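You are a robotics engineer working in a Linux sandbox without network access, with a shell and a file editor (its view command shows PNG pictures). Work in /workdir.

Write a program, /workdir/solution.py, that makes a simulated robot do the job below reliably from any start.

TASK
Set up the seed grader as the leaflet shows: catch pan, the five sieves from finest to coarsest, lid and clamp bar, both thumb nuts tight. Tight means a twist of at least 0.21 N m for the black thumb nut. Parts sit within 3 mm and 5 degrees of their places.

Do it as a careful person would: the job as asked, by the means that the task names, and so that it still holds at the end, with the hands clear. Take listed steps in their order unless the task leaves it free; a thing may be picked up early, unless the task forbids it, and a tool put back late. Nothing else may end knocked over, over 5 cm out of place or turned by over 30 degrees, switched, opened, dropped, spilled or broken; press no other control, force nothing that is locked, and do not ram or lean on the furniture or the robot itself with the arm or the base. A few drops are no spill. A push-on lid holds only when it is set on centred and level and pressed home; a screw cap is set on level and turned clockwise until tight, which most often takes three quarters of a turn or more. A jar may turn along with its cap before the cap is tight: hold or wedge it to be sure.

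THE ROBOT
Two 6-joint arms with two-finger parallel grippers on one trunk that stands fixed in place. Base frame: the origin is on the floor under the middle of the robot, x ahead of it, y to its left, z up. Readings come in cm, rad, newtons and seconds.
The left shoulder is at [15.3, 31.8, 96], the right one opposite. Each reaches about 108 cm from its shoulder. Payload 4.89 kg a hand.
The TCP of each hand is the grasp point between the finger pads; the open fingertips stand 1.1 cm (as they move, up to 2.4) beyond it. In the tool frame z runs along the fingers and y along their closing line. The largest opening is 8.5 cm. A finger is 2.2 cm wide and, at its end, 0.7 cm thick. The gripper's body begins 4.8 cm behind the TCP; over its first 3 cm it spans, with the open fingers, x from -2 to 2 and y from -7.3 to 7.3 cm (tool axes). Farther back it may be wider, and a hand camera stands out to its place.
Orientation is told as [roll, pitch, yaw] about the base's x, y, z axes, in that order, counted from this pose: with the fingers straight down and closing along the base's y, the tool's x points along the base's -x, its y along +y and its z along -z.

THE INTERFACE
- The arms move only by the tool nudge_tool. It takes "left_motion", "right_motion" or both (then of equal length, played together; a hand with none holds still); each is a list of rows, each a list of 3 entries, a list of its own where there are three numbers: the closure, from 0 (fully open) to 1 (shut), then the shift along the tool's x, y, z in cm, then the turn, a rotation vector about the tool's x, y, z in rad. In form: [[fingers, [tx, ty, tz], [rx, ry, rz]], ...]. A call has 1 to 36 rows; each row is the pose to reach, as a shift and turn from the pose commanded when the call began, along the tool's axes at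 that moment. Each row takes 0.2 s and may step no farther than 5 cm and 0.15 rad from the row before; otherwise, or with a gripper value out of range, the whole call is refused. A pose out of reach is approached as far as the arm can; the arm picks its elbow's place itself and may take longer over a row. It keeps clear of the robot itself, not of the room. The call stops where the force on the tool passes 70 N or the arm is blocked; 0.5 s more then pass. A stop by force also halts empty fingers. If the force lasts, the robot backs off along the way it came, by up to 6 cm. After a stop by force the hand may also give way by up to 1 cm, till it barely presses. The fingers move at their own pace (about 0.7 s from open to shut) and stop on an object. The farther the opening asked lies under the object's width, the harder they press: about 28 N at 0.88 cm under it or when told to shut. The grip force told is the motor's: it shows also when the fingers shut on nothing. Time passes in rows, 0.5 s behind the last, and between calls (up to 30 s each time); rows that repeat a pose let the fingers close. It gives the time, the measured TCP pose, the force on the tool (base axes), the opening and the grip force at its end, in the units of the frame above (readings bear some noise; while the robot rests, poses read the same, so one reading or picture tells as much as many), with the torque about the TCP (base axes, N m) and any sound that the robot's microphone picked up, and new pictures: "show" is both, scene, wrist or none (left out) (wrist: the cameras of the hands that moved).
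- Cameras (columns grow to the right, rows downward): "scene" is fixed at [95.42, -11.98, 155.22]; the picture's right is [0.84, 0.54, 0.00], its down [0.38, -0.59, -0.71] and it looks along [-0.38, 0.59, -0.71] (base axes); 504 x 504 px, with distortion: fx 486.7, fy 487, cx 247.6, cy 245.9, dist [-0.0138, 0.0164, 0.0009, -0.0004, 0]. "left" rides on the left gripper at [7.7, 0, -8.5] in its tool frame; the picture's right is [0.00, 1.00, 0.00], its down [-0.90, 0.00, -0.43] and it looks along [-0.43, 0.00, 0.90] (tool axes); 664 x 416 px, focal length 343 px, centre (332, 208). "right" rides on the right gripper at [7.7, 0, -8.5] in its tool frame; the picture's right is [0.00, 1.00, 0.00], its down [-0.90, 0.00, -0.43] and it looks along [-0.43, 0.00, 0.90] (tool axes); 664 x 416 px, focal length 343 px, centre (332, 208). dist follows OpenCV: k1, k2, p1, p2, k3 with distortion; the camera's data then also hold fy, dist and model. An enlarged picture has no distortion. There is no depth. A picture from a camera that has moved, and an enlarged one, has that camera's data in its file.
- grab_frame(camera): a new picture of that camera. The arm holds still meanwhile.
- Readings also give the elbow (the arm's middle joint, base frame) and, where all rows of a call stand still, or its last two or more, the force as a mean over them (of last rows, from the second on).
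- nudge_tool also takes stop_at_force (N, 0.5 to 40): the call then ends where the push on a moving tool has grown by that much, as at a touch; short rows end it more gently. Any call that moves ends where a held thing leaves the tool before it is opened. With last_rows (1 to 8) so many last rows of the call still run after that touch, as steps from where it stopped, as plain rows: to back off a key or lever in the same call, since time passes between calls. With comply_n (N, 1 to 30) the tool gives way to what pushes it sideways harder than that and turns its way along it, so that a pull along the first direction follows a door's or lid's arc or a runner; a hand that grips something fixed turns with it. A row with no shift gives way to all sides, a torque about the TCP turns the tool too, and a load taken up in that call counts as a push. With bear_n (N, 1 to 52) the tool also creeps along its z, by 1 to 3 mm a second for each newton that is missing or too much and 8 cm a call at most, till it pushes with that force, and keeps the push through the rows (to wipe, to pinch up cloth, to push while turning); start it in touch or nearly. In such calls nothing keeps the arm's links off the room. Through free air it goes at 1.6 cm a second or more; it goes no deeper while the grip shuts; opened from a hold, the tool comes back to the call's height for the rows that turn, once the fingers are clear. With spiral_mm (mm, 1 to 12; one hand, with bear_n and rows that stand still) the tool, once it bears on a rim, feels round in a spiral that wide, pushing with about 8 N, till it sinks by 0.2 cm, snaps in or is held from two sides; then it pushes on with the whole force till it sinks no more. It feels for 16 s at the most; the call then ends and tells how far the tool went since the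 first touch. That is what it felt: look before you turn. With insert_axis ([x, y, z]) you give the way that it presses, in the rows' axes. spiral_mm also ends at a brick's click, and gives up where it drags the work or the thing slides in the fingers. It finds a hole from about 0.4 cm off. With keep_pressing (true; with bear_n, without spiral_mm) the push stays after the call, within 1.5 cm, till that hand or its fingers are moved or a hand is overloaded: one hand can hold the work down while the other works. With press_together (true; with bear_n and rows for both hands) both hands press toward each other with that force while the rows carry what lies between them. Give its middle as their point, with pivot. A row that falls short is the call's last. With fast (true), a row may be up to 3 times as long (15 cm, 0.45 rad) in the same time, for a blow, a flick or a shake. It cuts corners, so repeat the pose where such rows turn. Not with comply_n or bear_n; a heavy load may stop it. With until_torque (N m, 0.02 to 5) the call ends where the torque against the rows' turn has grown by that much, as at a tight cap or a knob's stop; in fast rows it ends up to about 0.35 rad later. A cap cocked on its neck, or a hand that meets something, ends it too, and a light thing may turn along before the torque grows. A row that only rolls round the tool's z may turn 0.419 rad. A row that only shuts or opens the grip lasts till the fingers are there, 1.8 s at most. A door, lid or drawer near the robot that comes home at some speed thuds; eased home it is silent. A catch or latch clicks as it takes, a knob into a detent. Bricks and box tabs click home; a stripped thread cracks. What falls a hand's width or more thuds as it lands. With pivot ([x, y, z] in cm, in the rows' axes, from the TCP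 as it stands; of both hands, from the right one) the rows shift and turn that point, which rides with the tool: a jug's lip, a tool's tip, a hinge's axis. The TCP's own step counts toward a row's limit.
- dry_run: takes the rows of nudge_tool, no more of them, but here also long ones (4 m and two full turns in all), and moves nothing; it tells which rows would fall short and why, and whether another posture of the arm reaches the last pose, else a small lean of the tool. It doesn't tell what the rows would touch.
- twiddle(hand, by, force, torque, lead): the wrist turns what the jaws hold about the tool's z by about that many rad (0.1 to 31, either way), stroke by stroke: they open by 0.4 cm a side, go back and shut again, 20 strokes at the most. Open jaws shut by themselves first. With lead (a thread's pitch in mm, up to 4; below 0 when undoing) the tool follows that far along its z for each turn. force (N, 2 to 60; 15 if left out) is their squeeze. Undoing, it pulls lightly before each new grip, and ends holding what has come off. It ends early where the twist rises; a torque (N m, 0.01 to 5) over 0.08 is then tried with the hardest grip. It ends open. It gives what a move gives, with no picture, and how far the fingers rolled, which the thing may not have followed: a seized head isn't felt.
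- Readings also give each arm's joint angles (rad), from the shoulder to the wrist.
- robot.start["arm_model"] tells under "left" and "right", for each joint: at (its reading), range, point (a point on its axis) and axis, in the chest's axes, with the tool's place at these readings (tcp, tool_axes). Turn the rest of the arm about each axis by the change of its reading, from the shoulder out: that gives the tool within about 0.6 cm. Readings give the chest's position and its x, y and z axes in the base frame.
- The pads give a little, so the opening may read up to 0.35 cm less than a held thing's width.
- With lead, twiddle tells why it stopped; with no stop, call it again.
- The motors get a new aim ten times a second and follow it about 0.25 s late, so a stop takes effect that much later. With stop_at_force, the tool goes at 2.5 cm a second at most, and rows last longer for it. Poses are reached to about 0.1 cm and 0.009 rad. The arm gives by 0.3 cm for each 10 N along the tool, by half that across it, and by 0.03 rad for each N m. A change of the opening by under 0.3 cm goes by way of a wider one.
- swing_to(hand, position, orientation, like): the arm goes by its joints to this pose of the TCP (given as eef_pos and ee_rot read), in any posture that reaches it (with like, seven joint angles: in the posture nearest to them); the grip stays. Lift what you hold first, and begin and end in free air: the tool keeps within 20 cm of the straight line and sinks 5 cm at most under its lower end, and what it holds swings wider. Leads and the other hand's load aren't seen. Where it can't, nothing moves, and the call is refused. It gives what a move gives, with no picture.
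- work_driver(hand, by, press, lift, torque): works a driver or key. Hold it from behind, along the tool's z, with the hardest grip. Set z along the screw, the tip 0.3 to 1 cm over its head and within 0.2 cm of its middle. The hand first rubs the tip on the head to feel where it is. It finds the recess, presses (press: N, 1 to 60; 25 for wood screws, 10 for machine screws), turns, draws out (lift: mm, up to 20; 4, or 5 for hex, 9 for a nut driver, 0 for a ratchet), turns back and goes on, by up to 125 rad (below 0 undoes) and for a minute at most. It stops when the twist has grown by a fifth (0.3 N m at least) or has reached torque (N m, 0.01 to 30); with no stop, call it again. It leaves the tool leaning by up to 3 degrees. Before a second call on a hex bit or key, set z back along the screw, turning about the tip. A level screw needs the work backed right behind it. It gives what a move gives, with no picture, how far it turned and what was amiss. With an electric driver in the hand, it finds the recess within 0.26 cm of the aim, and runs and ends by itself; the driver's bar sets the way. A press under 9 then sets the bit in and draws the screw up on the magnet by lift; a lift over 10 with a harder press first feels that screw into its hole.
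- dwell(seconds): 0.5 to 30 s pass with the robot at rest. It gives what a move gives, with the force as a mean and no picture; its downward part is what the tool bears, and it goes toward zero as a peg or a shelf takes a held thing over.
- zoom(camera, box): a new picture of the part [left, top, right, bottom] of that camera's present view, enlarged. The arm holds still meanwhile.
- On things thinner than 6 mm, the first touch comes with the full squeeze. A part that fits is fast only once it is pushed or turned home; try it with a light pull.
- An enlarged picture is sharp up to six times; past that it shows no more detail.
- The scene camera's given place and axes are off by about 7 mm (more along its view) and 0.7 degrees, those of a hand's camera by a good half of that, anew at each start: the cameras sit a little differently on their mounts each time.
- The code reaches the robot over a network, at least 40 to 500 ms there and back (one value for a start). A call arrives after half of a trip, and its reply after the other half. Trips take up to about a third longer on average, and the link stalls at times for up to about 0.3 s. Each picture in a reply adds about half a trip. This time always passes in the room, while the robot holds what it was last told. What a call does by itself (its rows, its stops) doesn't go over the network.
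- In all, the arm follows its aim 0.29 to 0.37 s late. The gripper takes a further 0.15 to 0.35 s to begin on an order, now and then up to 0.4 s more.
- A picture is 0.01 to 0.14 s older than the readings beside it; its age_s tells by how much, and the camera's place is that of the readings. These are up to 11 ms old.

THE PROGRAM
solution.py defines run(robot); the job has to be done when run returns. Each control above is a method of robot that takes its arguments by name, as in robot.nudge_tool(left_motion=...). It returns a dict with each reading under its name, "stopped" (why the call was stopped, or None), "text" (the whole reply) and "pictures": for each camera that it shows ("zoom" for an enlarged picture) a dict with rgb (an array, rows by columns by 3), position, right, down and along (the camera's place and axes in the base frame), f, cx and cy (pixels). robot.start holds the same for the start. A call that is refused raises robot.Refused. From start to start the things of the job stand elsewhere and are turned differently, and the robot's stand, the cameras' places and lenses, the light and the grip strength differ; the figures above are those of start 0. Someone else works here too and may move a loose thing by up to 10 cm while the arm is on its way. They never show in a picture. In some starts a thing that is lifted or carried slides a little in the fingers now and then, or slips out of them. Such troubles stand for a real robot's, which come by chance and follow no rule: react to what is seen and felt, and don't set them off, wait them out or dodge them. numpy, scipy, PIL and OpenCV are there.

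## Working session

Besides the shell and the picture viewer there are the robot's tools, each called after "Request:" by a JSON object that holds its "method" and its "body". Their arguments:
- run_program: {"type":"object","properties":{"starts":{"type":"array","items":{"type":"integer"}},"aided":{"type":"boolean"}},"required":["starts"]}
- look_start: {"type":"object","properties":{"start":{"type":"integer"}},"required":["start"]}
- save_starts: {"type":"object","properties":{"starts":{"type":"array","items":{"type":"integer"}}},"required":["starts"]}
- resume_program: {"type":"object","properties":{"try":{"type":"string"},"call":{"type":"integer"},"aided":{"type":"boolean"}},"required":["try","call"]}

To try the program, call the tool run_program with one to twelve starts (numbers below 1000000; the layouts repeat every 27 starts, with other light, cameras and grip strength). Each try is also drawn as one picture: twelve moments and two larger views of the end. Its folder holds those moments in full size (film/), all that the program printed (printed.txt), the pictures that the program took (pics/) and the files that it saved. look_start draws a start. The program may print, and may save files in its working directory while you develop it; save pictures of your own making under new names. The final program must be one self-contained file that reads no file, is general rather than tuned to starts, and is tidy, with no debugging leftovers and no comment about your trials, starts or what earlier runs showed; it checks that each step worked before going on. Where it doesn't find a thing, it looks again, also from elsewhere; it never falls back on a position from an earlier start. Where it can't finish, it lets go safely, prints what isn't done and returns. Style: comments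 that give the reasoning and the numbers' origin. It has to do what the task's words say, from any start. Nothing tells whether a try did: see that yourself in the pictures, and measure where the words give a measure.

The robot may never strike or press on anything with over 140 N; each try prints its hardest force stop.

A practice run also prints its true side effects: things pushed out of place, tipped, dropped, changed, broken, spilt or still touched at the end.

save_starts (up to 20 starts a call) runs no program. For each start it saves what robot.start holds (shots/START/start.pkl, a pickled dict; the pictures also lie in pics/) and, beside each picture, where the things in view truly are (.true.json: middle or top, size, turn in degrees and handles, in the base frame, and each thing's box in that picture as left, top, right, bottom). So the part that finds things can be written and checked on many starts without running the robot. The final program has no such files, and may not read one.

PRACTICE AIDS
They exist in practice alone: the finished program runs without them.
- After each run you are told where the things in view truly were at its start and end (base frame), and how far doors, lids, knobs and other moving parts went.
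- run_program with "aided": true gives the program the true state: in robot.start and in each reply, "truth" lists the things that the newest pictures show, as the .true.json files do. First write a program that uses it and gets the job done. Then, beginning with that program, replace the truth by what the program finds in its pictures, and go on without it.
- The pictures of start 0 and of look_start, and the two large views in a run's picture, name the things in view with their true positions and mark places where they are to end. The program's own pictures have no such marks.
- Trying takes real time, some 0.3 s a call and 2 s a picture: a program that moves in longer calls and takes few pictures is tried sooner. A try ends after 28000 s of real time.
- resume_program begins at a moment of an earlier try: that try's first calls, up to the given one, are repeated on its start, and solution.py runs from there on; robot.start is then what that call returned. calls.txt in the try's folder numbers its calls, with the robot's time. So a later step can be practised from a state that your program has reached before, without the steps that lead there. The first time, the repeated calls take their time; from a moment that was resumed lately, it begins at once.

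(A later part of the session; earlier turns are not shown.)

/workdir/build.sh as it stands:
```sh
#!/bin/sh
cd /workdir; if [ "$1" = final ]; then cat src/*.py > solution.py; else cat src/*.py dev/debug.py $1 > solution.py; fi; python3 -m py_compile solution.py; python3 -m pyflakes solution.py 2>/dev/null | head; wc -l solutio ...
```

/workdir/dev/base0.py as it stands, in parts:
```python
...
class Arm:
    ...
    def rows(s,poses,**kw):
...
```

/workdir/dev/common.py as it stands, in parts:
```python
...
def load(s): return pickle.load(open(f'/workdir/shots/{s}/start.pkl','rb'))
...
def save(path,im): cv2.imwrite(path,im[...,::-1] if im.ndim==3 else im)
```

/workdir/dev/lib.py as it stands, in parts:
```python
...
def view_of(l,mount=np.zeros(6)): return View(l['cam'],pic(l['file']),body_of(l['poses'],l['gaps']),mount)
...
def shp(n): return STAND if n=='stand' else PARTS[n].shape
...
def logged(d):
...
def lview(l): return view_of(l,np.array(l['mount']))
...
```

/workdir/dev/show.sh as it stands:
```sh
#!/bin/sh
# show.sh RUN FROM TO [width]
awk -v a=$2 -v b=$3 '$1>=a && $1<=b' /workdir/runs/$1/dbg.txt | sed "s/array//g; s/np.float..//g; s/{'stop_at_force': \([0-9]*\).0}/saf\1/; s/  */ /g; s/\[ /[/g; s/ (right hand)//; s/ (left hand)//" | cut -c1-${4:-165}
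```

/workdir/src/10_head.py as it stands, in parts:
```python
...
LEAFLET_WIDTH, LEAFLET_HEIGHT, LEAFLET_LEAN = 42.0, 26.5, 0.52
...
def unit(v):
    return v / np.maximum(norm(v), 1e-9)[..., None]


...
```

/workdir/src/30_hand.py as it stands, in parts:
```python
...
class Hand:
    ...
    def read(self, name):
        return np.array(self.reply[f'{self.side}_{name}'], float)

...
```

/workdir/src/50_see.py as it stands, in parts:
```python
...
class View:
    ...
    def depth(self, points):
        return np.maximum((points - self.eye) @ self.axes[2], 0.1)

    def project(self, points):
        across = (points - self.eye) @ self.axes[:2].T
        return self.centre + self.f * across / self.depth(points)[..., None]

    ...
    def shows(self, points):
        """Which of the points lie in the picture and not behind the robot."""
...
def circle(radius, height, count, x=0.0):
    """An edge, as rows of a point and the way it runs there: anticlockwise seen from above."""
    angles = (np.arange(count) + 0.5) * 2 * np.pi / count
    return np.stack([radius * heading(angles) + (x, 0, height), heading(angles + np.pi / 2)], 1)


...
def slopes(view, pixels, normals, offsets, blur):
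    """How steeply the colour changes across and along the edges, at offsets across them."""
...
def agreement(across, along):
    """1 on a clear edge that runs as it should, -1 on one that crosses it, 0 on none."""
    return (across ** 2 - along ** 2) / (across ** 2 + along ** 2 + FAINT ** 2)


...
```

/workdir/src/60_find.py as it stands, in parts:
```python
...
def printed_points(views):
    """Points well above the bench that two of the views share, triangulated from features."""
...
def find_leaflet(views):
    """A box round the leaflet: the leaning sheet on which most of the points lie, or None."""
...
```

```bash
cd /workdir; ./build.sh; ls runs | tail -60 | tr '\n' ' '; for d in runs/02[5-9]_*; do echo $d $(grep -m1 leaflet $d/dbg.txt | sed 's/array//g; s/  */ /g' | cut -c1-150); done | sort -t t -k3 -n; cat dev/data.py; python3 -c "
import json,glob
j=json.load(open(glob.glob('shots/12/pics/*scene*.true.json')[0]))
for t in (j if isinstance(j,list) else j['things']): print(t)
"
```

```text
1890 solution.py
017_start5 017_start6 017_start8 017_start9 018_start13 018_start15 018_start18 018_start20 018_start21 018_start25 019_start2 020_start0 020_start1 020_start16 021_start1 021_start12 021_start16 021_start2 021_start3 021_start5 022_start1 023_start3 024_start3 025_start1 025_start12 025_start2 025_start5 026_start1 027_start10 027_start12 027_start13 027_start16 027_start18 027_start19 027_start2 027_start20 027_start25 027_start3 027_start5 027_start7 028_start10 028_start14 028_start16 028_start17 028_start18 028_start2 028_start20 028_start23 028_start24 028_start26 028_start4 028_start7 029_start0 029_start1 029_start12 029_start15 029_start22 029_start3 029_start5 029_start8 runs/029_start0 19 leaflet [(([87.25, 78.59, 83.9 ]), ([ 0.79, -0.62, 0. ]),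 ([22. , 7.25, 15.77]))]
runs/025_start1 23 leaflet [(([117.24, 4.56, 83.9 ]), ([ 0., -1., 0.]), ([22.25, 7.25, 15.77]))]
runs/026_start1
runs/029_start1 40 leaflet [(([117.34, 4.23, 83.9 ]), ([ 0., -1., 0.]), ([22. , 7.25, 15.77]))]
runs/025_start2 19 leaflet [(([94.82, 71.22, 83.9 ]), ([ 0.79, -0.62, 0. ]), ([21.75, 7.25, 15.77]))]
runs/027_start2
runs/028_start2 19 leaflet [(([95.88, 70.47, 83.9 ]), ([ 0.79, -0.62, 0. ]), ([22.5 , 7.25, 15.77]))]
runs/027_start3 37 leaflet [(([116.96, -2.42, 83.9 ]), ([ 0.07, -1. , 0. ]), ([21. , 7.25, 15.77]))]
runs/029_start3 37 leaflet [(([117.1 , -4.17, 83.9 ]), ([ 0.07, -1. , 0. ]), ([21. , 7.25, 15.77]))]
runs/028_start4 36 leaflet [(([117.15, -19.55, 83.9 ]), ([ 0.17, -0.98, 0. ]), ([21.75, 7.25, 15.77]))]
runs/025_start5 19 leaflet [(([117.16, -9.52, 83.9 ]), ([ 0.03, -1. , 0. ]), ([21.25, 7.25, 15.77]))]
runs/027_start5 36 leaflet [(([117.13, -9.9 , 83.9 ]), ([ 0.03, -1. , 0. ]), ([21.25, 7.25, 15.77]))]
runs/029_start5 39 leaflet [(([117.15, -9.56, 83.9 ]), ([ 0.03, -1. , 0. ]), ([21. , 7.25, 15.77]))]
runs/027_start7 39 leaflet [(([118.73, -2.48, 83.9 ]), ([-0.17, -0.98, 0. ]), ([21.5 , 7.25, 15.77]))]
runs/028_start7 39 leaflet [(([118.85, -2.07, 83.9 ]), ([-0.17, -0.98, 0. ]), ([21. , 7.25, 15.77]))]
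runs/029_start8 39 leaflet [(([114.1 , -1.76, 83.9 ]), ([ 0.03, -1. , 0. ]), ([21.25, 7.25, 15.77]))]
runs/027_start10 40 leaflet [(([119.89, -6.63, 83.9 ]), ([-0.12, -0.99, 0. ]), ([22. , 7.25, 15.77]))]
runs/028_start10 40 leaflet [(([119.72, -7.95, 83.9 ]), ([-0.12, -0.99, 0. ]), ([21.25, 7.25, 15.77]))]
runs/025_start12 19 leaflet [(([81.42, 83.77, 83.9 ]), ([ 0.62, -0.79, 0. ]), ([24.5 , 7.25, 15.77]))]
runs/027_start12 24 leaflet [(([80.11, 85.27, 83.9 ]), ([ 0.63, -0.78, 0. ]), ([22. , 7.25, 15.77]))]
runs/029_start12 19 leaflet [(([85.28, 78.88, 83.9 ]), ([ 0.63, -0.78, 0. ]), ([21.25, 7.25, 15.77]))]
runs/027_start13 41 leaflet [(([122.22, -14.27, 83.9 ]), ([-0.05, -1. , 0. ]), ([21. , 7.25, 15.77]))]
runs/028_start14 37 leaflet [(([119.26, -9.03, 83.9 ]), ([-0.07, -1. , 0. ]), ([21. , 7.25, 15.77]))]
runs/029_start15 19 leaflet [(([87.45, 81.05, 83.9 ]), ([ 0.73, -0.68, 0. ]), ([21.75, 7.25, 15.77]))]
runs/027_start16
runs/028_start16 42 leaflet [(([117.4 , -5.92, 83.9 ]), ([ 0.02, -1. , 0. ]), ([21.25, 7.25, 15.77]))]
runs/028_start17 37 leaflet [(([119.15, -23.1 , 83.9 ]), ([-0.14, -0.99, 0. ]), ([21.75, 7.25, 15.77]))]
runs/027_start18
runs/028_start18 39 leaflet [(([119.24, -17.5 , 83.9 ]), ([-0.05, -1. , 0. ]), ([21.25, 7.25, 15.77]))]
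runs/027_start19 40 leaflet [(([115.55, -4.19, 83.9 ]), ([-0.03, -1. , 0. ]), ([21.25, 7.25, 15.77]))]
runs/027_start20
runs/028_start20 40 leaflet [(([117.12, -16.44, 83.9 ]), ([ 0.09, -1. , 0. ]), ([21.75, 7.25, 15.77]))]
runs/029_start22 19 leaflet [(([96.62, 67.79, 83.9 ]), ([ 0.67, -0.74, 0. ]), ([22.25, 7.25, 15.77]))]
runs/028_start23 38 leaflet [(([117.95, -12.04, 83.9 ]), ([-0.02, -1. , 0. ]), ([22. , 7.25, 15.77]))]
runs/028_start24 39 leaflet [(([119.88, -3.45, 83.9 ]), ([ 0.07, -1. , 0. ]), ([21.25, 7.25, 15.77]))]
runs/027_start25 38 leaflet [(([118.19, -21.3 , 83.9 ]), ([-0.19, -0.98, 0. ]), ([21. , 7.25, 15.77]))]
runs/028_start26 39 leaflet [(([114.97, -16.28, 83.9 ]), ([-0.16, -0.99, 0. ]), ([21.25, 7.25, 15.77]))]
import json,glob,sys,os,numpy as np
sys.path.insert(0,'/workdir/dev')
from common import pic,save,rect,proj
def dataset(d):
    log=json.load(open(d+'/log.json')); fs=[f for f in sorted(glob.glob(d+'/pics/*.png')) if '/000_' not in f]
    assert len(fs)==len(log),(len(fs),len(log))
    for l,f in zip(log,fs): l['file']=f
    return log
def dirs(): return sorted([d for d in glob.glob('/workdir/runs/*') if os.path.exists(d+'/log.json')],key=lambda d:int(d.split('start')[1]))
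{'name': 'seed grader stand', 'centre': [67.9, 59.7, 86.6], 'size': [17.0, 11.5, 25.2], 'yaw': 113.0, 'tilt': 0, 'foot_top_z': [74.0, 99.2], 'box': [278, 151, 353, 289]}
{'name': 'catch pan', 'centre': [47.1, 65.8, 75.6], 'size': [7.8, 7.8, 3.2], 'yaw': -14.0, 'tilt': 0, 'foot_top_z': [74.0, 77.2], 'box': [209, 202, 243, 235]}
{'name': 'blue sieve', 'centre': [67.0, 38.0, 75.6], 'size': [7.8, 7.8, 3.2], 'yaw': 75.0, 'tilt': 0, 'foot_top_z': [74.0, 77.2], 'box': [282, 316, 323, 358]}
{'name': 'green sieve', 'centre': [37.1, 78.8, 75.6], 'size': [7.8, 7.8, 3.2], 'yaw': -130.0, 'tilt': 0, 'foot_top_z': [74.0, 77.2], 'box': [179, 160, 211, 190]}
{'name': 'yellow sieve', 'centre': [79.0, 44.7, 75.6], 'size': [7.8, 7.8, 3.2], 'yaw': 109.0, 'tilt': 0, 'foot_top_z': [74.0, 77.2], 'box': [343, 295, 385, 336]}
{'name': 'orange sieve', 'centre': [46.5, 86.5, 75.6], 'size': [7.8, 7.8, 3.2], 'yaw': 27.0, 'tilt': 0, 'foot_top_z': [74.0, 77.2], 'box': [222, 144, 253, 172]}
{'name': 'red sieve', 'centre': [75.6, 27.8, 75.6], 'size': [7.8, 7.8, 3.2], 'yaw': 179.0, 'tilt': 0, 'foot_top_z': [74.0, 77.2], 'box': [322, 370, 368, 417]}
{'name': 'white sieve lid', 'centre': [29.7, 69.9, 75.2], 'size': [7.8, 7.8, 2.4], 'yaw': -109.0, 'tilt': 0, 'foot_top_z': [74.0, 76.4], 'box': [142, 189, 174, 214]}
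{'name': 'clamp bar', 'centre': [51.2, 47.9, 74.6], 'size': [15.6, 2.6, 1.2], 'yaw': 95.0, 'tilt': 0, 'foot_top_z': [74.0, 75.2], 'box': [221, 257, 240, 322]}
{'name': 'black thumb nut', 'centre': [89.5, 55.7, 74.9], 'size': [3.2, 3.2, 1.9], 'yaw': -161.0, 'tilt': 0, 'foot_top_z': [74.0, 75.9], 'box': [405, 271, 420, 285]}
{'name': 'black thumb nut', 'centre': [58.5, 32.9, 74.9], 'size': [3.2, 3.2, 1.9], 'yaw': 171.0, 'tilt': 0, 'foot_top_z': [74.0, 75.9], 'box': [248, 348, 263, 365]}
{'name': 'orange nozzle', 'centre': [15.8, 91.0, 76.8], 'size': [1.6, 1.6, 2.8], 'yaw': -45.0, 'tilt': 0, 'foot_top_z': [75.4, 78.2], 'box': [124, 128, 130, 137]}
{'name': 'grey cage', 'centre': [24.0, 85.6, 76.1], 'size': [3.0, 3.0, 4.3], 'yaw': -45.0, 'tilt': 0, 'foot_top_z': [74.0, 78.3], 'box': [145, 141, 159, 161]}
{'name': 'grey cage', 'centre': [28.6, 90.2, 76.1], 'size': [3.0, 3.0, 4.3], 'yaw': -45.0, 'tilt': 0, 'foot_top_z': [74.0, 78.3], 'box': [167, 132, 179, 151]}
{'name': 'orange nozzle', 'centre': [12.7, 94.0, 76.8], 'size': [1.6, 1.6, 2.8], 'yaw': -45.0, 'tilt': 0, 'foot_top_z': [75.4, 78.2], 'box': [116, 119, 123, 128]}
{'name': 'orange nozzle', 'centre': [9.7, 97.1, 76.8], 'size': [1.6, 1.6, 2.8], 'yaw': -45.0, 'tilt': 0, 'foot_top_z': [75.4, 78.2], 'box': [109, 111, 115, 120]}
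```

```bash
cd /workdir; cat > dev/leaf2.py <<'E'
exec(open('/workdir/dev/lib.py').read())
def survey_views(d):
    L=logged(d); n=int([l for l in open(d+'/dbg.txt') if 'STOCK' in l][0].split()[0])
    S=[l for l in L if l['n']<=n and (l['zoom'] or l['cam']!='scene')]
    M={l['cam']:np.array(l['mount']) for l in L if l['n']>n}
    import re
    line=[l for l in open(d+'/dbg.txt') if 'STOCK' in l][0]
    for k,v in re.findall(r"'(\w+)': array\(\[(.*?)\]",line):
        m=np.array(eval(v)); m[3:]=np.radians(m[3:]); M.setdefault(k,m)
    return S,[view_of(l,M[l['cam']]) for l in S]
if __name__=='__main__':
    d=sys.argv[1]; S,V=survey_views(d)
    box=find_leaflet(V); print(box); P=printed_points(V); print(len(P))
    c,A,h=box; q=(P-c)@A; print(np.sort(q[abs(q[:,1]+6.75)<1.2][:,0]).round(0))
    ims=[]
    for v in V:
        im=v.rgb.copy()
        for p in v.project(P): cv2.circle(im,(int(p[0]),int(p[1])),2,(255,0,255),-1)
        cs=c+np.array([[-h[0],-6.75,-h[2]],[h[0],-6.75,-h[2]],[h[0],-6.75,h[2]],[-h[0],-6.75,h[2]]])@A.T
        pts=np.vstack([np.linspace(cs[i],cs[(i+1)%4],80) for i in range(4)]); pts=pts[v.depth(pts)>3]
        for p in v.project(pts): cv2.circle(im,(int(p[0]),int(p[1])),1,(0,255,255),-1)
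        ims.append(cv2.resize(im,(500,360),interpolation=cv2.INTER_AREA))
    while len(ims)%3: ims.append(ims[0]*0)
    save('/tmp/a.png',np.vstack([np.hstack(ims[i:i+3]) for i in range(0,len(ims),3)]))
E
cat dev/common.py | head -30; python3 dev/leaf2.py runs/029_start12
```

```text
import pickle,json,numpy as np
def load(s): return pickle.load(open(f'/workdir/shots/{s}/start.pkl','rb'))
def truth(s):
    out=[]
    for c in ('scene','left','right'):
        for t in json.load(open(f'/workdir/shots/{s}/pics/000_{c}.true.json'))['things']:
            if not any(o['name']==t['name'] and o['centre']==t['centre'] for o in out): out.append(t)
    return out
import cv2
def pic(path):
    path=path.replace('.png','')
    d=json.load(open(path+'.json')); d={k:(np.array(v) if isinstance(v,list) else v) for k,v in d.items()}
    d['rgb']=cv2.imread(path+'.png')[...,::-1].copy(); return d
def proj(pic,P):
    d=np.asarray(P,float)-pic['position']; z=d@pic['along']
    return np.stack([pic['cx']+pic['f']*(d@pic['right'])/z,pic['cy']+pic['f']*(d@pic['down'])/z],-1)
def rect(p,o,a,b,ra,rb,k=40,grid=True):
    u=np.arange(ra[0],ra[1],1/k); v=np.arange(rb[0],rb[1],1/k)
    P=np.asarray(o)+u[None,:,None]*np.asarray(a)+v[:,None,None]*np.asarray(b)
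    m=proj(p,P).astype(np.float32); im=cv2.remap(p['rgb'],m[...,0],m[...,1],cv2.INTER_CUBIC)
    if grid:
        ov=im.copy()
        for x in range(int(np.ceil(ra[0])),int(ra[1])+1):
            X=int(round((x-ra[0])*k)); cv2.line(ov,(X,0),(X,im.shape[0]),(0,255,255),1)
        for y in range(int(np.ceil(rb[0])),int(rb[1])+1):
            Y=int(round((y-rb[0])*k)); cv2.line(ov,(0,Y),(im.shape[1],Y),(0,255,255),1)
        im=cv2.addWeighted(im,0.7,ov,0.3,0)
        for x in range(int(np.ceil(ra[0])),int(ra[1])+1): cv2.putText(im,str(x),(int((x-ra[0])*k)+2,12),0,0.4,(255,0,0),1)
        for y in range(int(np.ceil(rb[0])),int(rb[1])+1): cv2.putText(im,str(y),(2,int((y-rb[0])*k)-2),0,0.4,(255,0,0),1)
    return im
(array([85.28, 78.88, 83.9 ]), array([[ 0.63,  0.67,  0.39],
       [-0.78,  0.55,  0.31],
       [ 0.  , -0.5 ,  0.87]]), (np.float64(21.25), 7.25, np.float64(15.768157595827384)))
563
[-29. -29. -29. -23. -22. -22. -21. -21. -21. -20. -20. -20. -20. -19. -19. -19. -18. -18. -18. -17. -17. -17. -17. -17. -17. -17. -17. -17. -16. -15. -15. -15. -15. -14. -14. -14. -14. -14. -14.
 -14. -14. -14. -14. -14. -13. -13. -13. -13. -13. -13. -13. -13. -13. -13. -12. -12. -12. -11. -11. -11. -11. -11. -11. -11. -11. -11. -10. -10. -10. -10. -10. -10. -10. -10. -10. -10. -10. -10.
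 -10. -10. -10. -10. -10.  -9.  -9.  -9.  -8.  -8.  -8.  -8.  -8.  -8.  -8.  -8.  -8.  -8.  -8.  -8.  -8.  -8.  -7.  -7.  -7.  -7.  -7.  -7.  -7.  -7.  -7.  -7.  -7.  -7.  -7.  -7.  -7.  -7.  -6.
  -6.  -6.  -6.  -6.  -6.  -6.  -6.  -6.  -6.  -6.  -6.  -5.  -5.  -5.  -5.  -5.  -5.  -5.  -5.  -5.  -5.  -4.  -4.  -4.  -4.  -4.  -4.  -4.  -4.  -4.  -4.  -4.  -4.  -4.  -4.  -4.  -4.  -4.  -4.
  -4.  -4.  -4.  -4.  -4.  -4.  -4.  -4.  -4.  -3.  -3.  -3.  -3.  -3.  -3.  -3.  -3.  -3.  -3.  -3.  -3.  -3.  -3.  -2.  -2.  -2.  -2.  -2.  -2.  -2.  -2.  -2.  -2.  -2.  -2.  -2.  -2.  -2.  -2.
  -2.  -2.  -2.  -2.  -2.  -2.  -2.  -2.  -1.  -1.  -1.  -1.  -1.  -1.  -1.  -1.  -1.  -1.  -1.  -1.  -1.  -1.  -1.  -1.  -1.  -1.  -0.  -0.  -0.  -0.  -0.  -0.  -0.  -0.  -0.  -0.  -0.  -0.  -0.
  -0.  -0.  -0.  -0.  -0.  -0.  -0.  -0.  -0.  -0.  -0.  -0.  -0.  -0.  -0.  -0.  -0.  -0.   0.   0.   0.   0.   1.   1.   1.   1.   1.   1.   1.   1.   1.   1.   1.   1.   1.   1.   1.   1.   2.
   2.   2.   2.   2.   2.   2.   2.   2.   2.   2.   2.   2.   2.   2.   2.   2.   2.   2.   2.   2.   3.   3.   3.   3.   3.   3.   3.   3.   3.   3.   3.   3.   3.   3.   3.   3.   3.   3.   3.
   3.   3.   3.   3.   3.   3.   3.   3.   3.   3.   3.   3.   3.   3.   3.   4.   4.   4.   4.   4.   4.   4.   4.   4.   4.   4.   4.   4.   4.   4.   4.   4.   4.   4.   4.   4.   4.   4.   4.
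   4.   4.   4.   5.   5.   5.   5.   5.   5.   5.   5.   5.   5.   5.   5.   5.   5.   5.   5.   5.   5.   5.   5.   5.   6.   6.   6.   6.   6.   6.   6.   6.   6.   6.   6.   6.   6.   6.   6.
   6.   6.   6.   6.   6.   6.   6.   6.   7.   7.   7.   7.   7.   7.   7.   7.   7.   7.   7.   7.   7.   8.   8.   8.   8.   8.   8.   8.   8.   8.   8.   8.   8.   8.   8.   8.   9.   9.   9.
   9.   9.   9.   9.   9.   9.   9.   9.   9.   9.   9.   9.  10.  10.  10.  10.  10.  10.  10.  10.  10.  10.  10.  10.  10.  10.  10.  10.  10.  10.  10.  10.  10.  10.  10.  10.  10.  10.  11.
  11.  11.  11.  13.  20.  21.  21.  21.  21.  21.  21.  21.  21.  21.  21.  21.  21.  21.]
```

View /tmp/a.png

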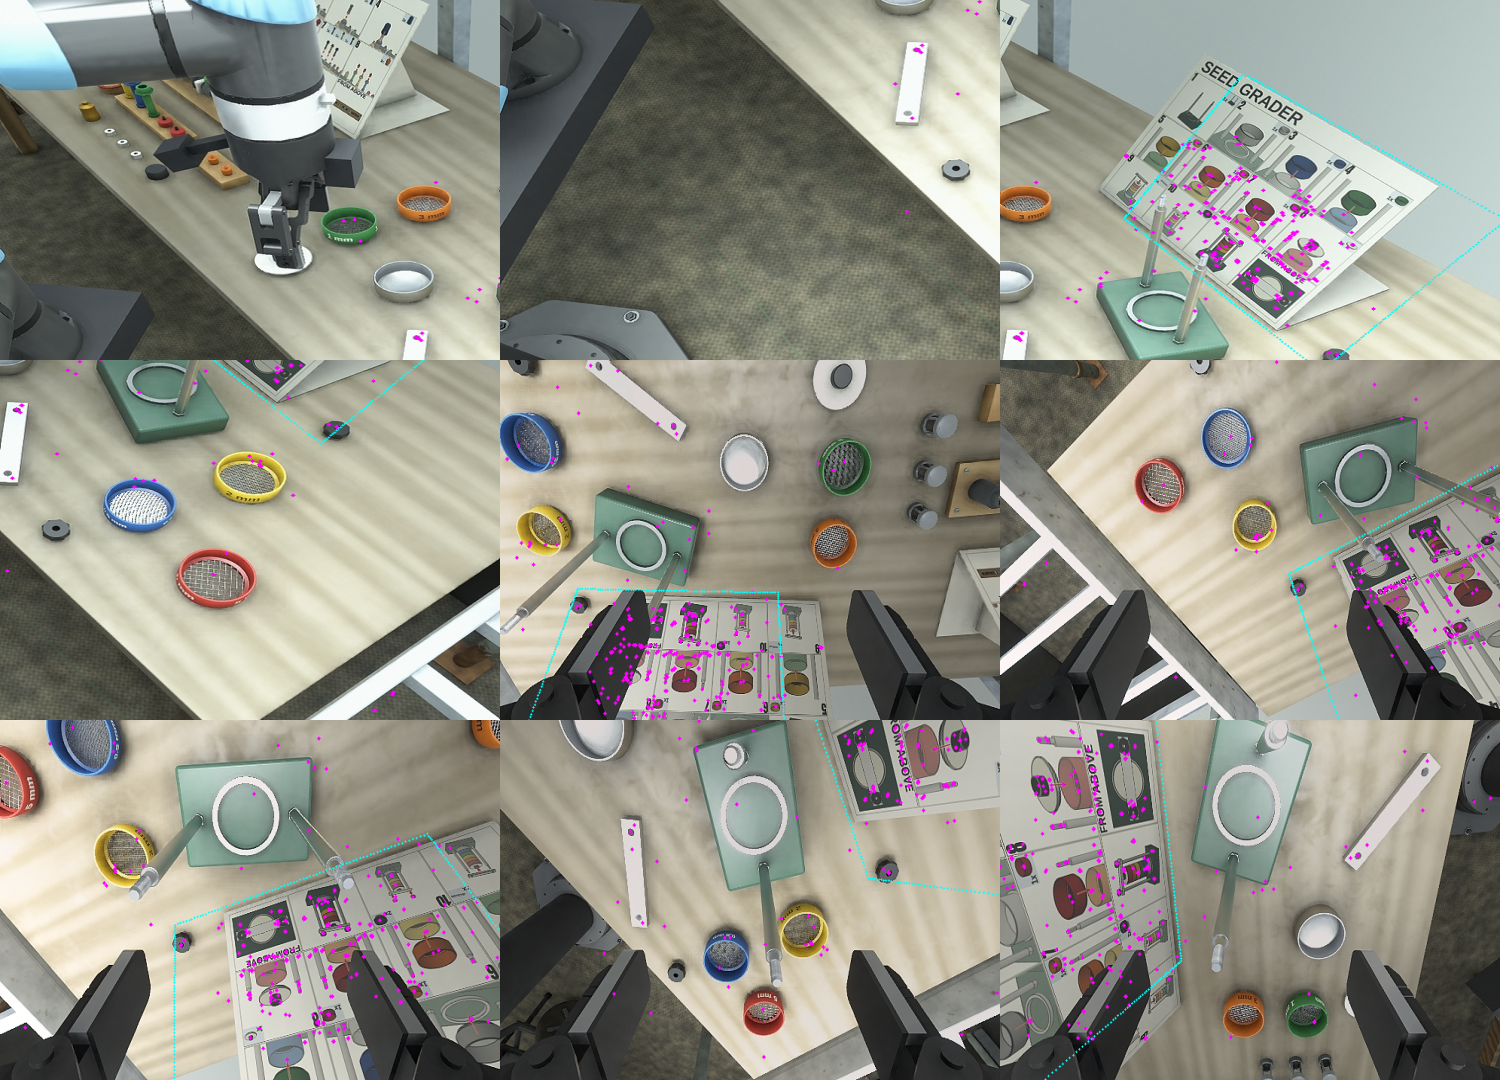

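```bash
cd /workdir; cat > dev/leaf3.py <<'E'
exec(open('/workdir/dev/leaf2.py').read().split("if __name__")[0])
def side_scores(V,origin,along,slope,length,offs):
    tot=0
    for v in V:
        pts=origin+offs[:,None,None]*along+np.linspace(1,length-1,40)[:,None]*slope
        px=v.project(pts); way=unit(v.project(pts+0.01*slope)-px)
        a,b=slopes(v,px.reshape(-1,2),way.reshape(-1,2)[:,::-1]*(1,-1),np.zeros(1),1.5)
        sc=(agreement(a,b).reshape(pts.shape[:2])*v.shows(pts)).mean(1)
        tot=tot+cv2.dilate(sc,np.ones((5,1)))[:,0]
    return tot
for d in sys.argv[1:]:
    try: S,V=survey_views(d)
    except Exception as e: continue
    c,A,h=find_leaflet(V); L=LEAFLET_HEIGHT/np.cos(LEAFLET_LEAN); o=c-A@(0,6.75,L/2)
    offs=np.arange(-35,35.01,0.2); t=time.time(); sc=side_scores(V,o,A[:,0],A[:,2],L,offs)
    k=int(round(42/0.2)); m=offs[:-k]+21; pair=np.minimum(sc[:-k],sc[k:])+0.5*(sc[:-k]+sc[k:]); i=pair.argmax()
    other=pair[abs(m-m[i])>2]; 
    print(d[5:],'mid %.1f'%m[i],'score %.2f'%pair[i],'(%.2f %.2f)'%(sc[i],sc[i+k]),'next %.2f at %.1f'%(other.max(),m[abs(m-m[i])>2][other.argmax()]),'half',h[0],(c+m[i]*A[:,0])[:2],'%.2fs'%(time.time()-t),flush=True)
E
python3 dev/leaf3.py $(ls -d runs/02[5-9]_* | sort -t t -k3 -n)
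```

```text
029_start0 mid 0.4 score 4.24 (2.77 1.91) next 0.83 at 11.6 half 22.0 [87.56 78.34] 0.13s
025_start1 mid 0.4 score 3.09 (1.37 2.08) next 1.16 at -10.6 half 22.25 [117.25   4.14] 0.10s
029_start1 mid -0.2 score 5.59 (2.47 3.79) next 1.56 at -10.8 half 22.0 [117.34   4.43] 0.14s
025_start2 mid 1.8 score 3.45 (2.19 1.57) next 0.70 at 13.2 half 21.75 [95.9  69.75] 0.08s
028_start2 mid 0.8 score 3.49 (2.22 1.59) next 0.79 at 11.8 half 22.5 [96.51 69.98] 0.08s
027_start3 mid 0.6 score 6.35 (2.73 4.50) next 1.43 at -10.2 half 21.0 [117.01  -3.02] 0.16s
029_start3 mid -1.0 score 7.27 (3.26 4.75) next 1.42 at -11.8 half 21.0 [117.03  -3.17] 0.18s
028_start4 mid 0.4 score 5.57 (3.30 2.61) next 1.00 at 12.2 half 21.75 [117.22 -19.95] 0.13s
025_start5 mid -0.6 score 2.12 (1.25 1.00) next 1.78 at -2.8 half 22.75 [117.12 -10.5 ] 0.09s
027_start5 mid -1.0 score 6.76 (2.91 4.79) next 1.16 at -11.8 half 21.25 [117.09  -8.9 ] 0.17s
029_start5 mid -1.2 score 6.80 (2.90 4.88) next 1.13 at -11.6 half 21.0 [117.11  -8.36] 0.16s
027_start7 mid -2.0 score 5.15 (1.97 4.38) next 1.52 at -12.4 half 21.5 [119.08  -0.51] 0.16s
028_start7 mid -1.4 score 5.52 (2.01 5.01) next 1.56 at -12.0 half 21.0 [119.09  -0.69] 0.15s
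029_start8 mid -1.2 score 6.05 (2.28 5.27) next 1.55 at -11.6 half 21.25 [114.06  -0.56] 0.14s
027_start10 mid 0.4 score 7.24 (3.61 3.66) next 1.26 at -10.2 half 22.0 [119.85  -7.02] 0.13s
028_start10 mid -1.2 score 6.93 (3.36 3.78) next 1.15 at -11.8 half 21.25 [119.87  -6.76] 0.17s
025_start12 mid -8.4 score 1.42 (0.63 0.94) next 0.54 at 12.2 half 22.75 [77.66 84.38] 0.10s
027_start12 mid -0.4 score 4.29 (1.81 3.15) next 1.01 at -11.2 half 22.0 [79.86 85.58] 0.10s
029_start12 mid -8.6 score 3.34 (1.45 2.33) next 0.74 at 12.6 half 21.25 [79.87 85.57] 0.09s
027_start13 mid -1.2 score 8.01 (3.99 4.05) next 1.37 at -11.6 half 21.0 [122.29 -13.07] 0.17s
028_start14 mid -1.2 score 6.52 (3.17 3.53) next 1.19 at -12.0 half 21.0 [119.34  -7.83] 0.17s
029_start15 mid 0.2 score 3.20 (1.39 2.23) next 0.58 at 2.4 half 21.75 [87.59 80.91] 0.12s
028_start16 mid -1.2 score 7.28 (3.87 3.57) next 1.39 at -12.0 half 21.25 [117.38  -4.72] 0.15s
028_start17 mid 1.4 score 6.38 (4.34 2.80) next 1.11 at 11.8 half 21.75 [118.96 -24.49] 0.16s
028_start18 mid 0.8 score 6.90 (4.08 3.24) next 1.43 at 12.2 half 21.25 [119.2 -18.3] 0.15s
027_start19 mid 1.4 score 7.71 (3.92 3.83) next 1.64 at 12.2 half 21.25 [115.5   -5.59] 0.19s
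028_start20 mid 0.2 score 7.99 (6.33 3.21) next 2.54 at 11.6 half 21.75 [117.13 -16.64] 0.16s
029_start22 mid 0.2 score 4.11 (2.01 2.20) next 1.30 at -10.4 half 22.25 [96.76 67.64] 0.10s
028_start23 mid 0.2 score 8.37 (4.21 4.18) next 1.46 at 11.6 half 22.0 [117.94 -12.24] 0.16s
028_start24 mid -0.8 score 5.92 (2.35 4.80) next 1.52 at -2.8 half 21.25 [119.82  -2.65] 0.16s
027_start25 mid -0.8 score 8.61 (4.42 4.27) next 1.63 at -12.2 half 21.0 [118.34 -20.51] 0.14s
028_start26 mid -0.4 score 8.20 (4.65 3.92) next 1.42 at 10.4 half 21.25 [115.04 -15.88] 0.17s
```

```bash
cd /workdir; for d in runs/02[5-8]_*; do echo "$d: $(tail -1 $d/printed.txt | grep -oE '(cat|blu|gre|yel|ora|red|lid|cla|fir|sec):[lr]-?[0-9]+\*?( (slid[0-9.]+|!|\([0-9]+\)))+' | tr '\n' ';')"; done; grep -h -B1 "TROUBLE.*slipped" runs/0*/dbg.txt | cut -c1-150; grep -l "slipped" runs/*/printed.txt
```

```text
runs/025_start1: cat:r0 slid0.65 ! ! ! !;cat:r0 (8);
runs/025_start12: yel:l-10* (28);fir:l8 !;sec:l0 slid0.36 !;fir:l14 !;
runs/025_start2: cla:l40 (96);fir:l6 !;sec:l20 !;
runs/025_start5: cla:r0 (36);sec:r0 !;
runs/026_start1: 
runs/027_start10: cat:r0 !;ora:l-8* slid0.45;cla:r45 slid0.12 (20);sec:r-10 ! ! ! ! ! !;
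runs/027_start12: lid:l2 !;sec:l0 (5);
runs/027_start13: lid:r-12 slid0.34;cla:r50 (5);sec:r-12 slid0.37 (8);
runs/027_start16: 
runs/027_start18: 
runs/027_start19: cla:l45 (11);
runs/027_start2: 
runs/027_start20: 
runs/027_start25: cla:r-14 (5);fir:r20 !;fir:r20 !;fir:r20 !;fir:r20 !;fir:r20 !;fir:r20 !;
runs/027_start3: sec:r0 ! (272);sec:r0 !;
runs/027_start5: cat:r0 (5);cla:r0 (15);
runs/027_start7: cla:r35 (12);
runs/028_start10: gre:r-2 slid0.41;yel:r-4 slid0.41;red:r-10 slid1.04;cla:r45 !;cla:r45 slid0.29 (20);
runs/028_start14: gre:l0* !;gre:r0 !;cla:r20 (5);fir:r-12 (5);sec:r-2 (11);
runs/028_start16: cat:r-6 (5);cla:l45 (15);
runs/028_start17: 
runs/028_start18: gre:r-2 !;gre:l-2* !;gre:l0* !;gre:r-2 !;gre:r-2 !;
runs/028_start2: cla:l40 (10);
runs/028_start20: cat:r-4 !;cat:r-4 (8);cla:l50 (19);
runs/028_start23: cla:r25 (15);
runs/028_start24: cla:r35 (7);
runs/028_start26: cat:l0* slid0.24;
runs/028_start4: cat:r2 !;lid:r0 slid0.60 !;lid:r-12 !;
runs/028_start7: cla:r35 (23);
141     l t 350.4 8 [54.28 75.78 83.03 -0.    0.07  1.02] e [0.08 0.07 0.03] F [ 0.7  0.2 -0.3] T [ 0.02 -0.02  0.02] g 7.79   
142 TROUBLE the orange sieve slipped out of the fingers
--
50 TAKE catch pan True (array([-0.04, -0.01,  0.  ]), np.float64(0.52))
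51 TROUBLE the catch pan slipped out of the fingers
--
182 LOAD lid [0. 0. 0.] 0.0 sup [0.72 0.74] TRUE-est (array([-0.05, -0.06, -0.01]), 0)
183 TROUBLE the lid slipped out of the fingers
--
276 LOAD first nut [0. 0. 0.] 0.0 sup [0.63 0.58] TRUE-est (array([ 0.17, -0.09,  0.01]), 6)
277 TROUBLE the first nut slipped out of the fingers
--
261 LOAD clamp bar [0. 0. 0.] 0.0 sup [0.9 0.9 0.9] TRUE-est (array([-0.19, -0.11, -0.03]), 0)
262 TROUBLE the clamp bar slipped out of the fingers
--
60 LOAD catch pan [0. 0. 0.] 0.0 sup [0.77 0.77 0.78] TRUE-est (array([-0.13, -0.09, -0.05]), 0)
61 TROUBLE the catch pan slipped out of the fingers
--
247 LOAD lid [0. 0. 0.] 0.0 sup [0.79 0.79 0.8 ] TRUE-est (array([-0.  ,  0.04, -0.07]), 5)
248 TROUBLE the lid slipped out of the fingers
--
156 TAKE red sieve True (array([-0.03,  0.03, -0.01]), np.float64(0.79))
157 TROUBLE the red sieve slipped out of the fingers
runs/021_start12/printed.txt
runs/027_start10/printed.txt
runs/027_start12/printed.txt
runs/027_start25/printed.txt
runs/028_start10/printed.txt
runs/028_start4/printed.txt
runs/029_start12/printed.txt
```

```bash
cd /workdir; n=$(grep -m1 "PLAN lid" runs/028_start4/dbg.txt | cut -d' ' -f1); dev/show.sh 028_start4 $n $((n+32)) 150; for d in runs/029_*; do python3 -c "
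import json,sys
for x in json.load(open('$d/drops.json')):
    t=x['truth']; print('$d'[9:],x['name'][:9],x['n'],t and (t['centre'],t['tilt']),end=' | ')
print()"; done
```

```text
235 SEAT red sieve True [-0.04 -0.02 0. ] [0.79 0.62] true [-0.1 -0.09 -0. ] 0 stand [0. 0.] 0.0 true-now (([-0.1 , 0.01]), (0.2))
235 PLAN lid right 0 0.0 0.0 None
236 r t 591.8 20 [66.29 9.28 84.03 -0. 0. 0.87] e [-0.11 0.11 0.04] F [0.9 0.8 0.4] T [0. 0. 0.02] g 8.51 
237 r t 593.5 1 [66.28 9.27 84.04 -0. 0. 0.87] e [-0.12 0.1 0.05] F [0.6 0.4 0.5] T [0.01 -0.01 -0.02] g 4.16 
238 notice {'lid': ([66.4 , 9.13])}
239 r t 598.1 17 [66.27 9.2 77.55 -0. 0. 0.87] e [-0.13 0.07 0.06] F [0. -0.4 -0.9] T [0.03 0.02 0.02] g 4.16 saf4 
240 r t 599.6 1 [66.28 9.19 77.56 -0. 0. 0.87] e [-0.06 0.03 0.04] F [0.1 -0.2 0.3] T [-0.02 0.02 0. ] g 2.77 
241 TAKE lid True (([-0.03, 0.08, 0. ]), (0.69))
242 r t 603.8 17 [66.43 9.1 83.99 -0. 0. 0.87] e [0.03 -0.03 0. ] F [0.3 0.3 -1. ] T [0.01 0.01 0. ] g 2.73 saf7 
243 LOAD lid [-0.03 -0.01 -0.6 ] -0.0 sup [0.16 0.78 0.83] TRUE-est (([-0.06, 0.09, -0.03]), 0)
244 r t 607.2 12 [78.94 2.88 97.59 0.01 -0.04 1.35] e [0.08 -0.07 -0.18] F [-0.9 0.1 -0.9] T [0.01 0.01 -0.03] g 2.73 
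245 LOAD lid [0. 0. 0.] 0.0 sup [0.79 0.8 0.8 ] TRUE-est (([-0.04, 0.01, -0.04]), 3)
246 r t 610.0 9 [82.39 -9.76 102.32 0.01 -0.08 1.16] e [0.14 -0.05 -0.09] F [0. 0.3 -1.2] T [0.02 -0.01 0.04] g 2.73 
247 LOAD lid [0. 0. 0.] 0.0 sup [0.79 0.79 0.8 ] TRUE-est (([-0. , 0.04, -0.07]), 5)
248 TROUBLE the lid slipped out of the fingers
248 r t 613.1 11 [82.52 -12.89 100.2 0. -0. 0.89] e [0. 0. 0.] F [-0.3 -0.4 -0.2] T [0.02 -0.02 0.01] g 1.7 saf7 stopped in row 11: the held thing lef
249 r t 614.2 2 [82.62 -12.94 101.97 0. -0.01 0.9 ] e [0.1 -0.05 -0.03] F [0.8 -0.3 -0.8] T [0.03 0.01 0. ] g 1.7 
250 r t 620.4 27 [44. -42.01 111.77 0.01 -0. -0. ] e [0. -0.01 -0.23] F [-0.4 -0.1 1.2] T [0.02 -0.04 -0.01] g 1.7 
254 notice {'first nut': ([78.98, -23.08]), 'lid': ([82.76, -12.57])}
254 notice {'first nut': ([78.97, -23.07]), 'second nut': ([73.7 , -38.16])}
254 notice {'first nut': ([78.96, -23.08])}
254 notice {'clamp bar': ([74.9 , -52.47]), 'first nut': ([78.97, -23.08]), 'second nut': ([73.71, -38.17])}
255 r t 631.5 28 [84.02 -13.77 105.21 0. -0. -0.35] e [0.02 -0.05 0.01] F [-0.6 -0.8 -0.4] T [0.02 0.01 -0.02] g 1.7 
256 SEAT red sieve False [0.21 0.56 0. ] [0.28 0.64] true [-0.1 -0.09 -0. ] 0 stand [0. 0.] 0.0 true-now (([-0.1 , 0.01]), (0.2))
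257 r t 635.5 16 [83.51 -12.09 105.11 0. -0. 0.87] e [-0.05 -0.02 -0.09] F [0.2 0.5 0.1] T [0. 0.02 0. ] g 1.7 
258 SEAT red sieve True [-0.03 -0.01 0. ] [0.36 0.63] true [-0.1 -0.09 -0. ] 0 stand [0. 0.] 0.0 true-now (([-0.1 , 0.01]), (0.2))
258 PLAN lid right -12 0.0 0.0 None
259 r t 637.5 4 [82.8 -12.58 104.11 0. -0.21 0.87] e [0.04 -0.01 -0.02] F [-0.4 0.8 0. ] T [0. -0.02 -0.02] g 1.7 
260 r t 638.8 1 [82.81 -12.56 104.12 0. -0.21 0.87] e [0.05 0.01 -0.01] F [-0.6 0.9 -0.5] T [-0.01 -0.02 -0.02] g 4.12 
261 notice {}
262 r t 642.4 6 [75.25 -15.53 104.1 0. -0.21 0.87] e [-0.04 -0.1 -0.03] F [0.5 0.3 0.5] T [-0.02 -0.01 -0.01] g 4.12 
263 r t 645.2 11 [71.98 -14.45 94.09 0. -0.35 0.18] e [0.05 0.03 -0.05] F [0.4 -0.7 0.2] T [0. 0. 0.02] g 4.12 
264 r t 646.3 2 [73.69 -14.19 94.12 0. -0.35 0.18] e [-0.01 -0.03 -0.02] F [-0.2 0.4 1. ] T [0. 0. 0.05] g 4.12 
265 notice {'first nut': ([78.92, -23.04])}
266 r t 648.8 2 [72.06 -14.49 94.07 0. -0.35 0.18] e [0.13 -0.01 -0.07] F [-0.8 1.1 0. ] T [-0.01 0.01 0. ] g 4.12 
267 r t 651.0 8 [75.96 -20.89 94.4 0. -0.39 0.69] e [0.09 -0.05 -0.13] F [-0.3 -1.5 0.1] T [0.02 0.03 0. ] g 4.12 
start0 blue siev [58, 66] ([56.4, 70.0, 75.6], 180) | start0 yellow si [106, 116] ([72.8, 57.0, 77.4], 44) | start0 orange si [134, 143] ([55.1, 87.1, 75.6], 0) | start0 lid [186, 194] ([73.3, 47.0, 75.2], 0) | start0 clamp bar [215, 224] ([69.3, 51.7, 77.4], 164) | start0 first nut [243, 257] ([73.9, 68.7, 75.8], 133) | start0 second nu [272, 280] ([63.3, 75.8, 74.9], 0) | 
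start1 catch pan [57, 68] ([80.1, -5.3, 78.0], 53) | start1 blue siev [84, 97] ([88.3, -5.0, 80.0], 0) | start1 yellow si [153, 162] ([46.4, -40.4, 1.6], 180) | start1 first nut [221, 230] ([81.4, 1.4, 79.9], 180) | start1 second nu [243, 254] ([81.4, 1.4, 79.9], 180) | 
start12 catch pan [38, 48] ([76.6, 61.7, 77.5], 46) | start12 yellow si [117, 126] ([56.0, 53.2, 76.2], 171) | start12 lid [175, 183] ([62.5, 53.1, 77.7], 168) | start12 clamp bar [200, 212] None | start12 second nu [246, 254] None | 
start15 blue siev [62, 71] ([62.3, 59.1, 83.2], 0) | start15 clamp bar [95, 104] ([57.0, 49.0, 74.6], 180) | start15 first nut [121, 130] ([65.8, 57.4, 80.0], 0) | start15 second nu [145, 154] ([50.9, 50.8, 75.6], 90) | 
start22 catch pan [37, 46] ([85.3, 45.5, 77.5], 48) | start22 green sie [113, 121] ([89.6, 51.1, 77.6], 48) | start22 orange si [172, 180] ([66.5, 56.0, 75.6], 180) | start22 lid [234, 243] ([81.4, 49.3, 88.0], 0) | start22 clamp bar [261, 269] ([85.6, 56.7, 75.3], 90) | start22 first nut [283, 294] ([95.1, 46.5, 74.9], 180) | start22 second nu [308, 316] ([91.8, 50.1, 74.9], 180) | 
start3 blue siev [96, 105] ([74.7, -8.0, 75.6], 0) | start3 yellow si [165, 174] ([82.5, -7.7, 85.8], 0) | start3 red sieve [229, 237] ([74.8, -9.0, 78.5], 15) | start3 first nut [265, 281] ([103.1, -12.0, 75.6], 90) | start3 second nu [295, 303] ([103.1, -12.0, 75.6], 90) | 
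start5 green sie [111, 121] ([73.9, -4.9, 75.6], 0) | start5 yellow si [141, 149] ([85.0, -13.5, 85.5], 15) | start5 clamp bar [167, 176] ([75.0, -25.4, 74.6], 0) | start5 first nut [193, 201] ([67.3, -33.0, 74.9], 0) | start5 second nu [215, 223] ([43.5, -53.2, 1.6], 90) | 
start8 blue siev [80, 89] ([77.5, -4.2, 78.8], 87) | start8 green sie [105, 116] ([80.3, -6.7, 83.5], 13) | start8 red sieve [170, 179] ([78.6, -6.3, 79.3], 23) | start8 clamp bar [199, 207] ([89.8, -26.8, 74.6], 0) | start8 first nut [219, 227] ([70.2, 5.7, 74.9], 0) | 
```

```bash
cd /workdir; cat > dev/drops.py <<'E'
exec(open('/workdir/dev/lib.py').read())
def cases():
    out=[]
    for d in sorted(glob.glob('/workdir/runs/029_*')):
        L=logged(d)
        for x in json.load(open(d+'/drops.json')):
            t=x['truth']
            if not t or t['centre'][2]<70: continue
            x['L']=[l for l in L if x['n'][0]<=l['n']<x['n'][1]]; x['d']=d; x['id']=d.split('start')[1]+':'+x['name'][:3]
            out.append(x)
    return out
def crop(v,c,half=5.5,size=250,pts=None):
    p=v.project(np.array(c)); k=size/(2*half*v.f/v.depth(np.array(c)))
    M=np.float32([[k,0,size/2-k*p[0]],[0,k,size/2-k*p[1]]]); im=cv2.warpAffine(v.rgb,M,(size,size),flags=cv2.INTER_CUBIC)
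    if pts is not None:
        for q in v.project(pts): cv2.circle(im,tuple(int(round(x)) for x in k*(q-p)+size/2),1,(255,0,255),-1)
    return im
if __name__=='__main__':
    C={x['id']:x for x in cases()}; rows=[]
    for i in sys.argv[1:]:
        x=C[i]; r=[crop(lview(l),x['truth']['centre'],shp(x['name']).radius*1.45,190) for l in x['L']]
        while len(r)<4: r.append(r[0]*0)
        cv2.putText(r[0],i,(2,14),0,0.5,(0,255,255),2); rows.append(np.hstack(r))
    if len(rows)%2: rows.append(rows[0]*0)
    save('/tmp/a.png',np.vstack([np.hstack(rows[i:i+2]) for i in range(0,len(rows),2)]))
E
python3 dev/drops.py 0:blu 0:yel 0:fir 1:cat 12:cat 12:lid 15:sec 22:ora 22:fir 3:fir 5:yel 8:blu
```

```text
(no output)
```

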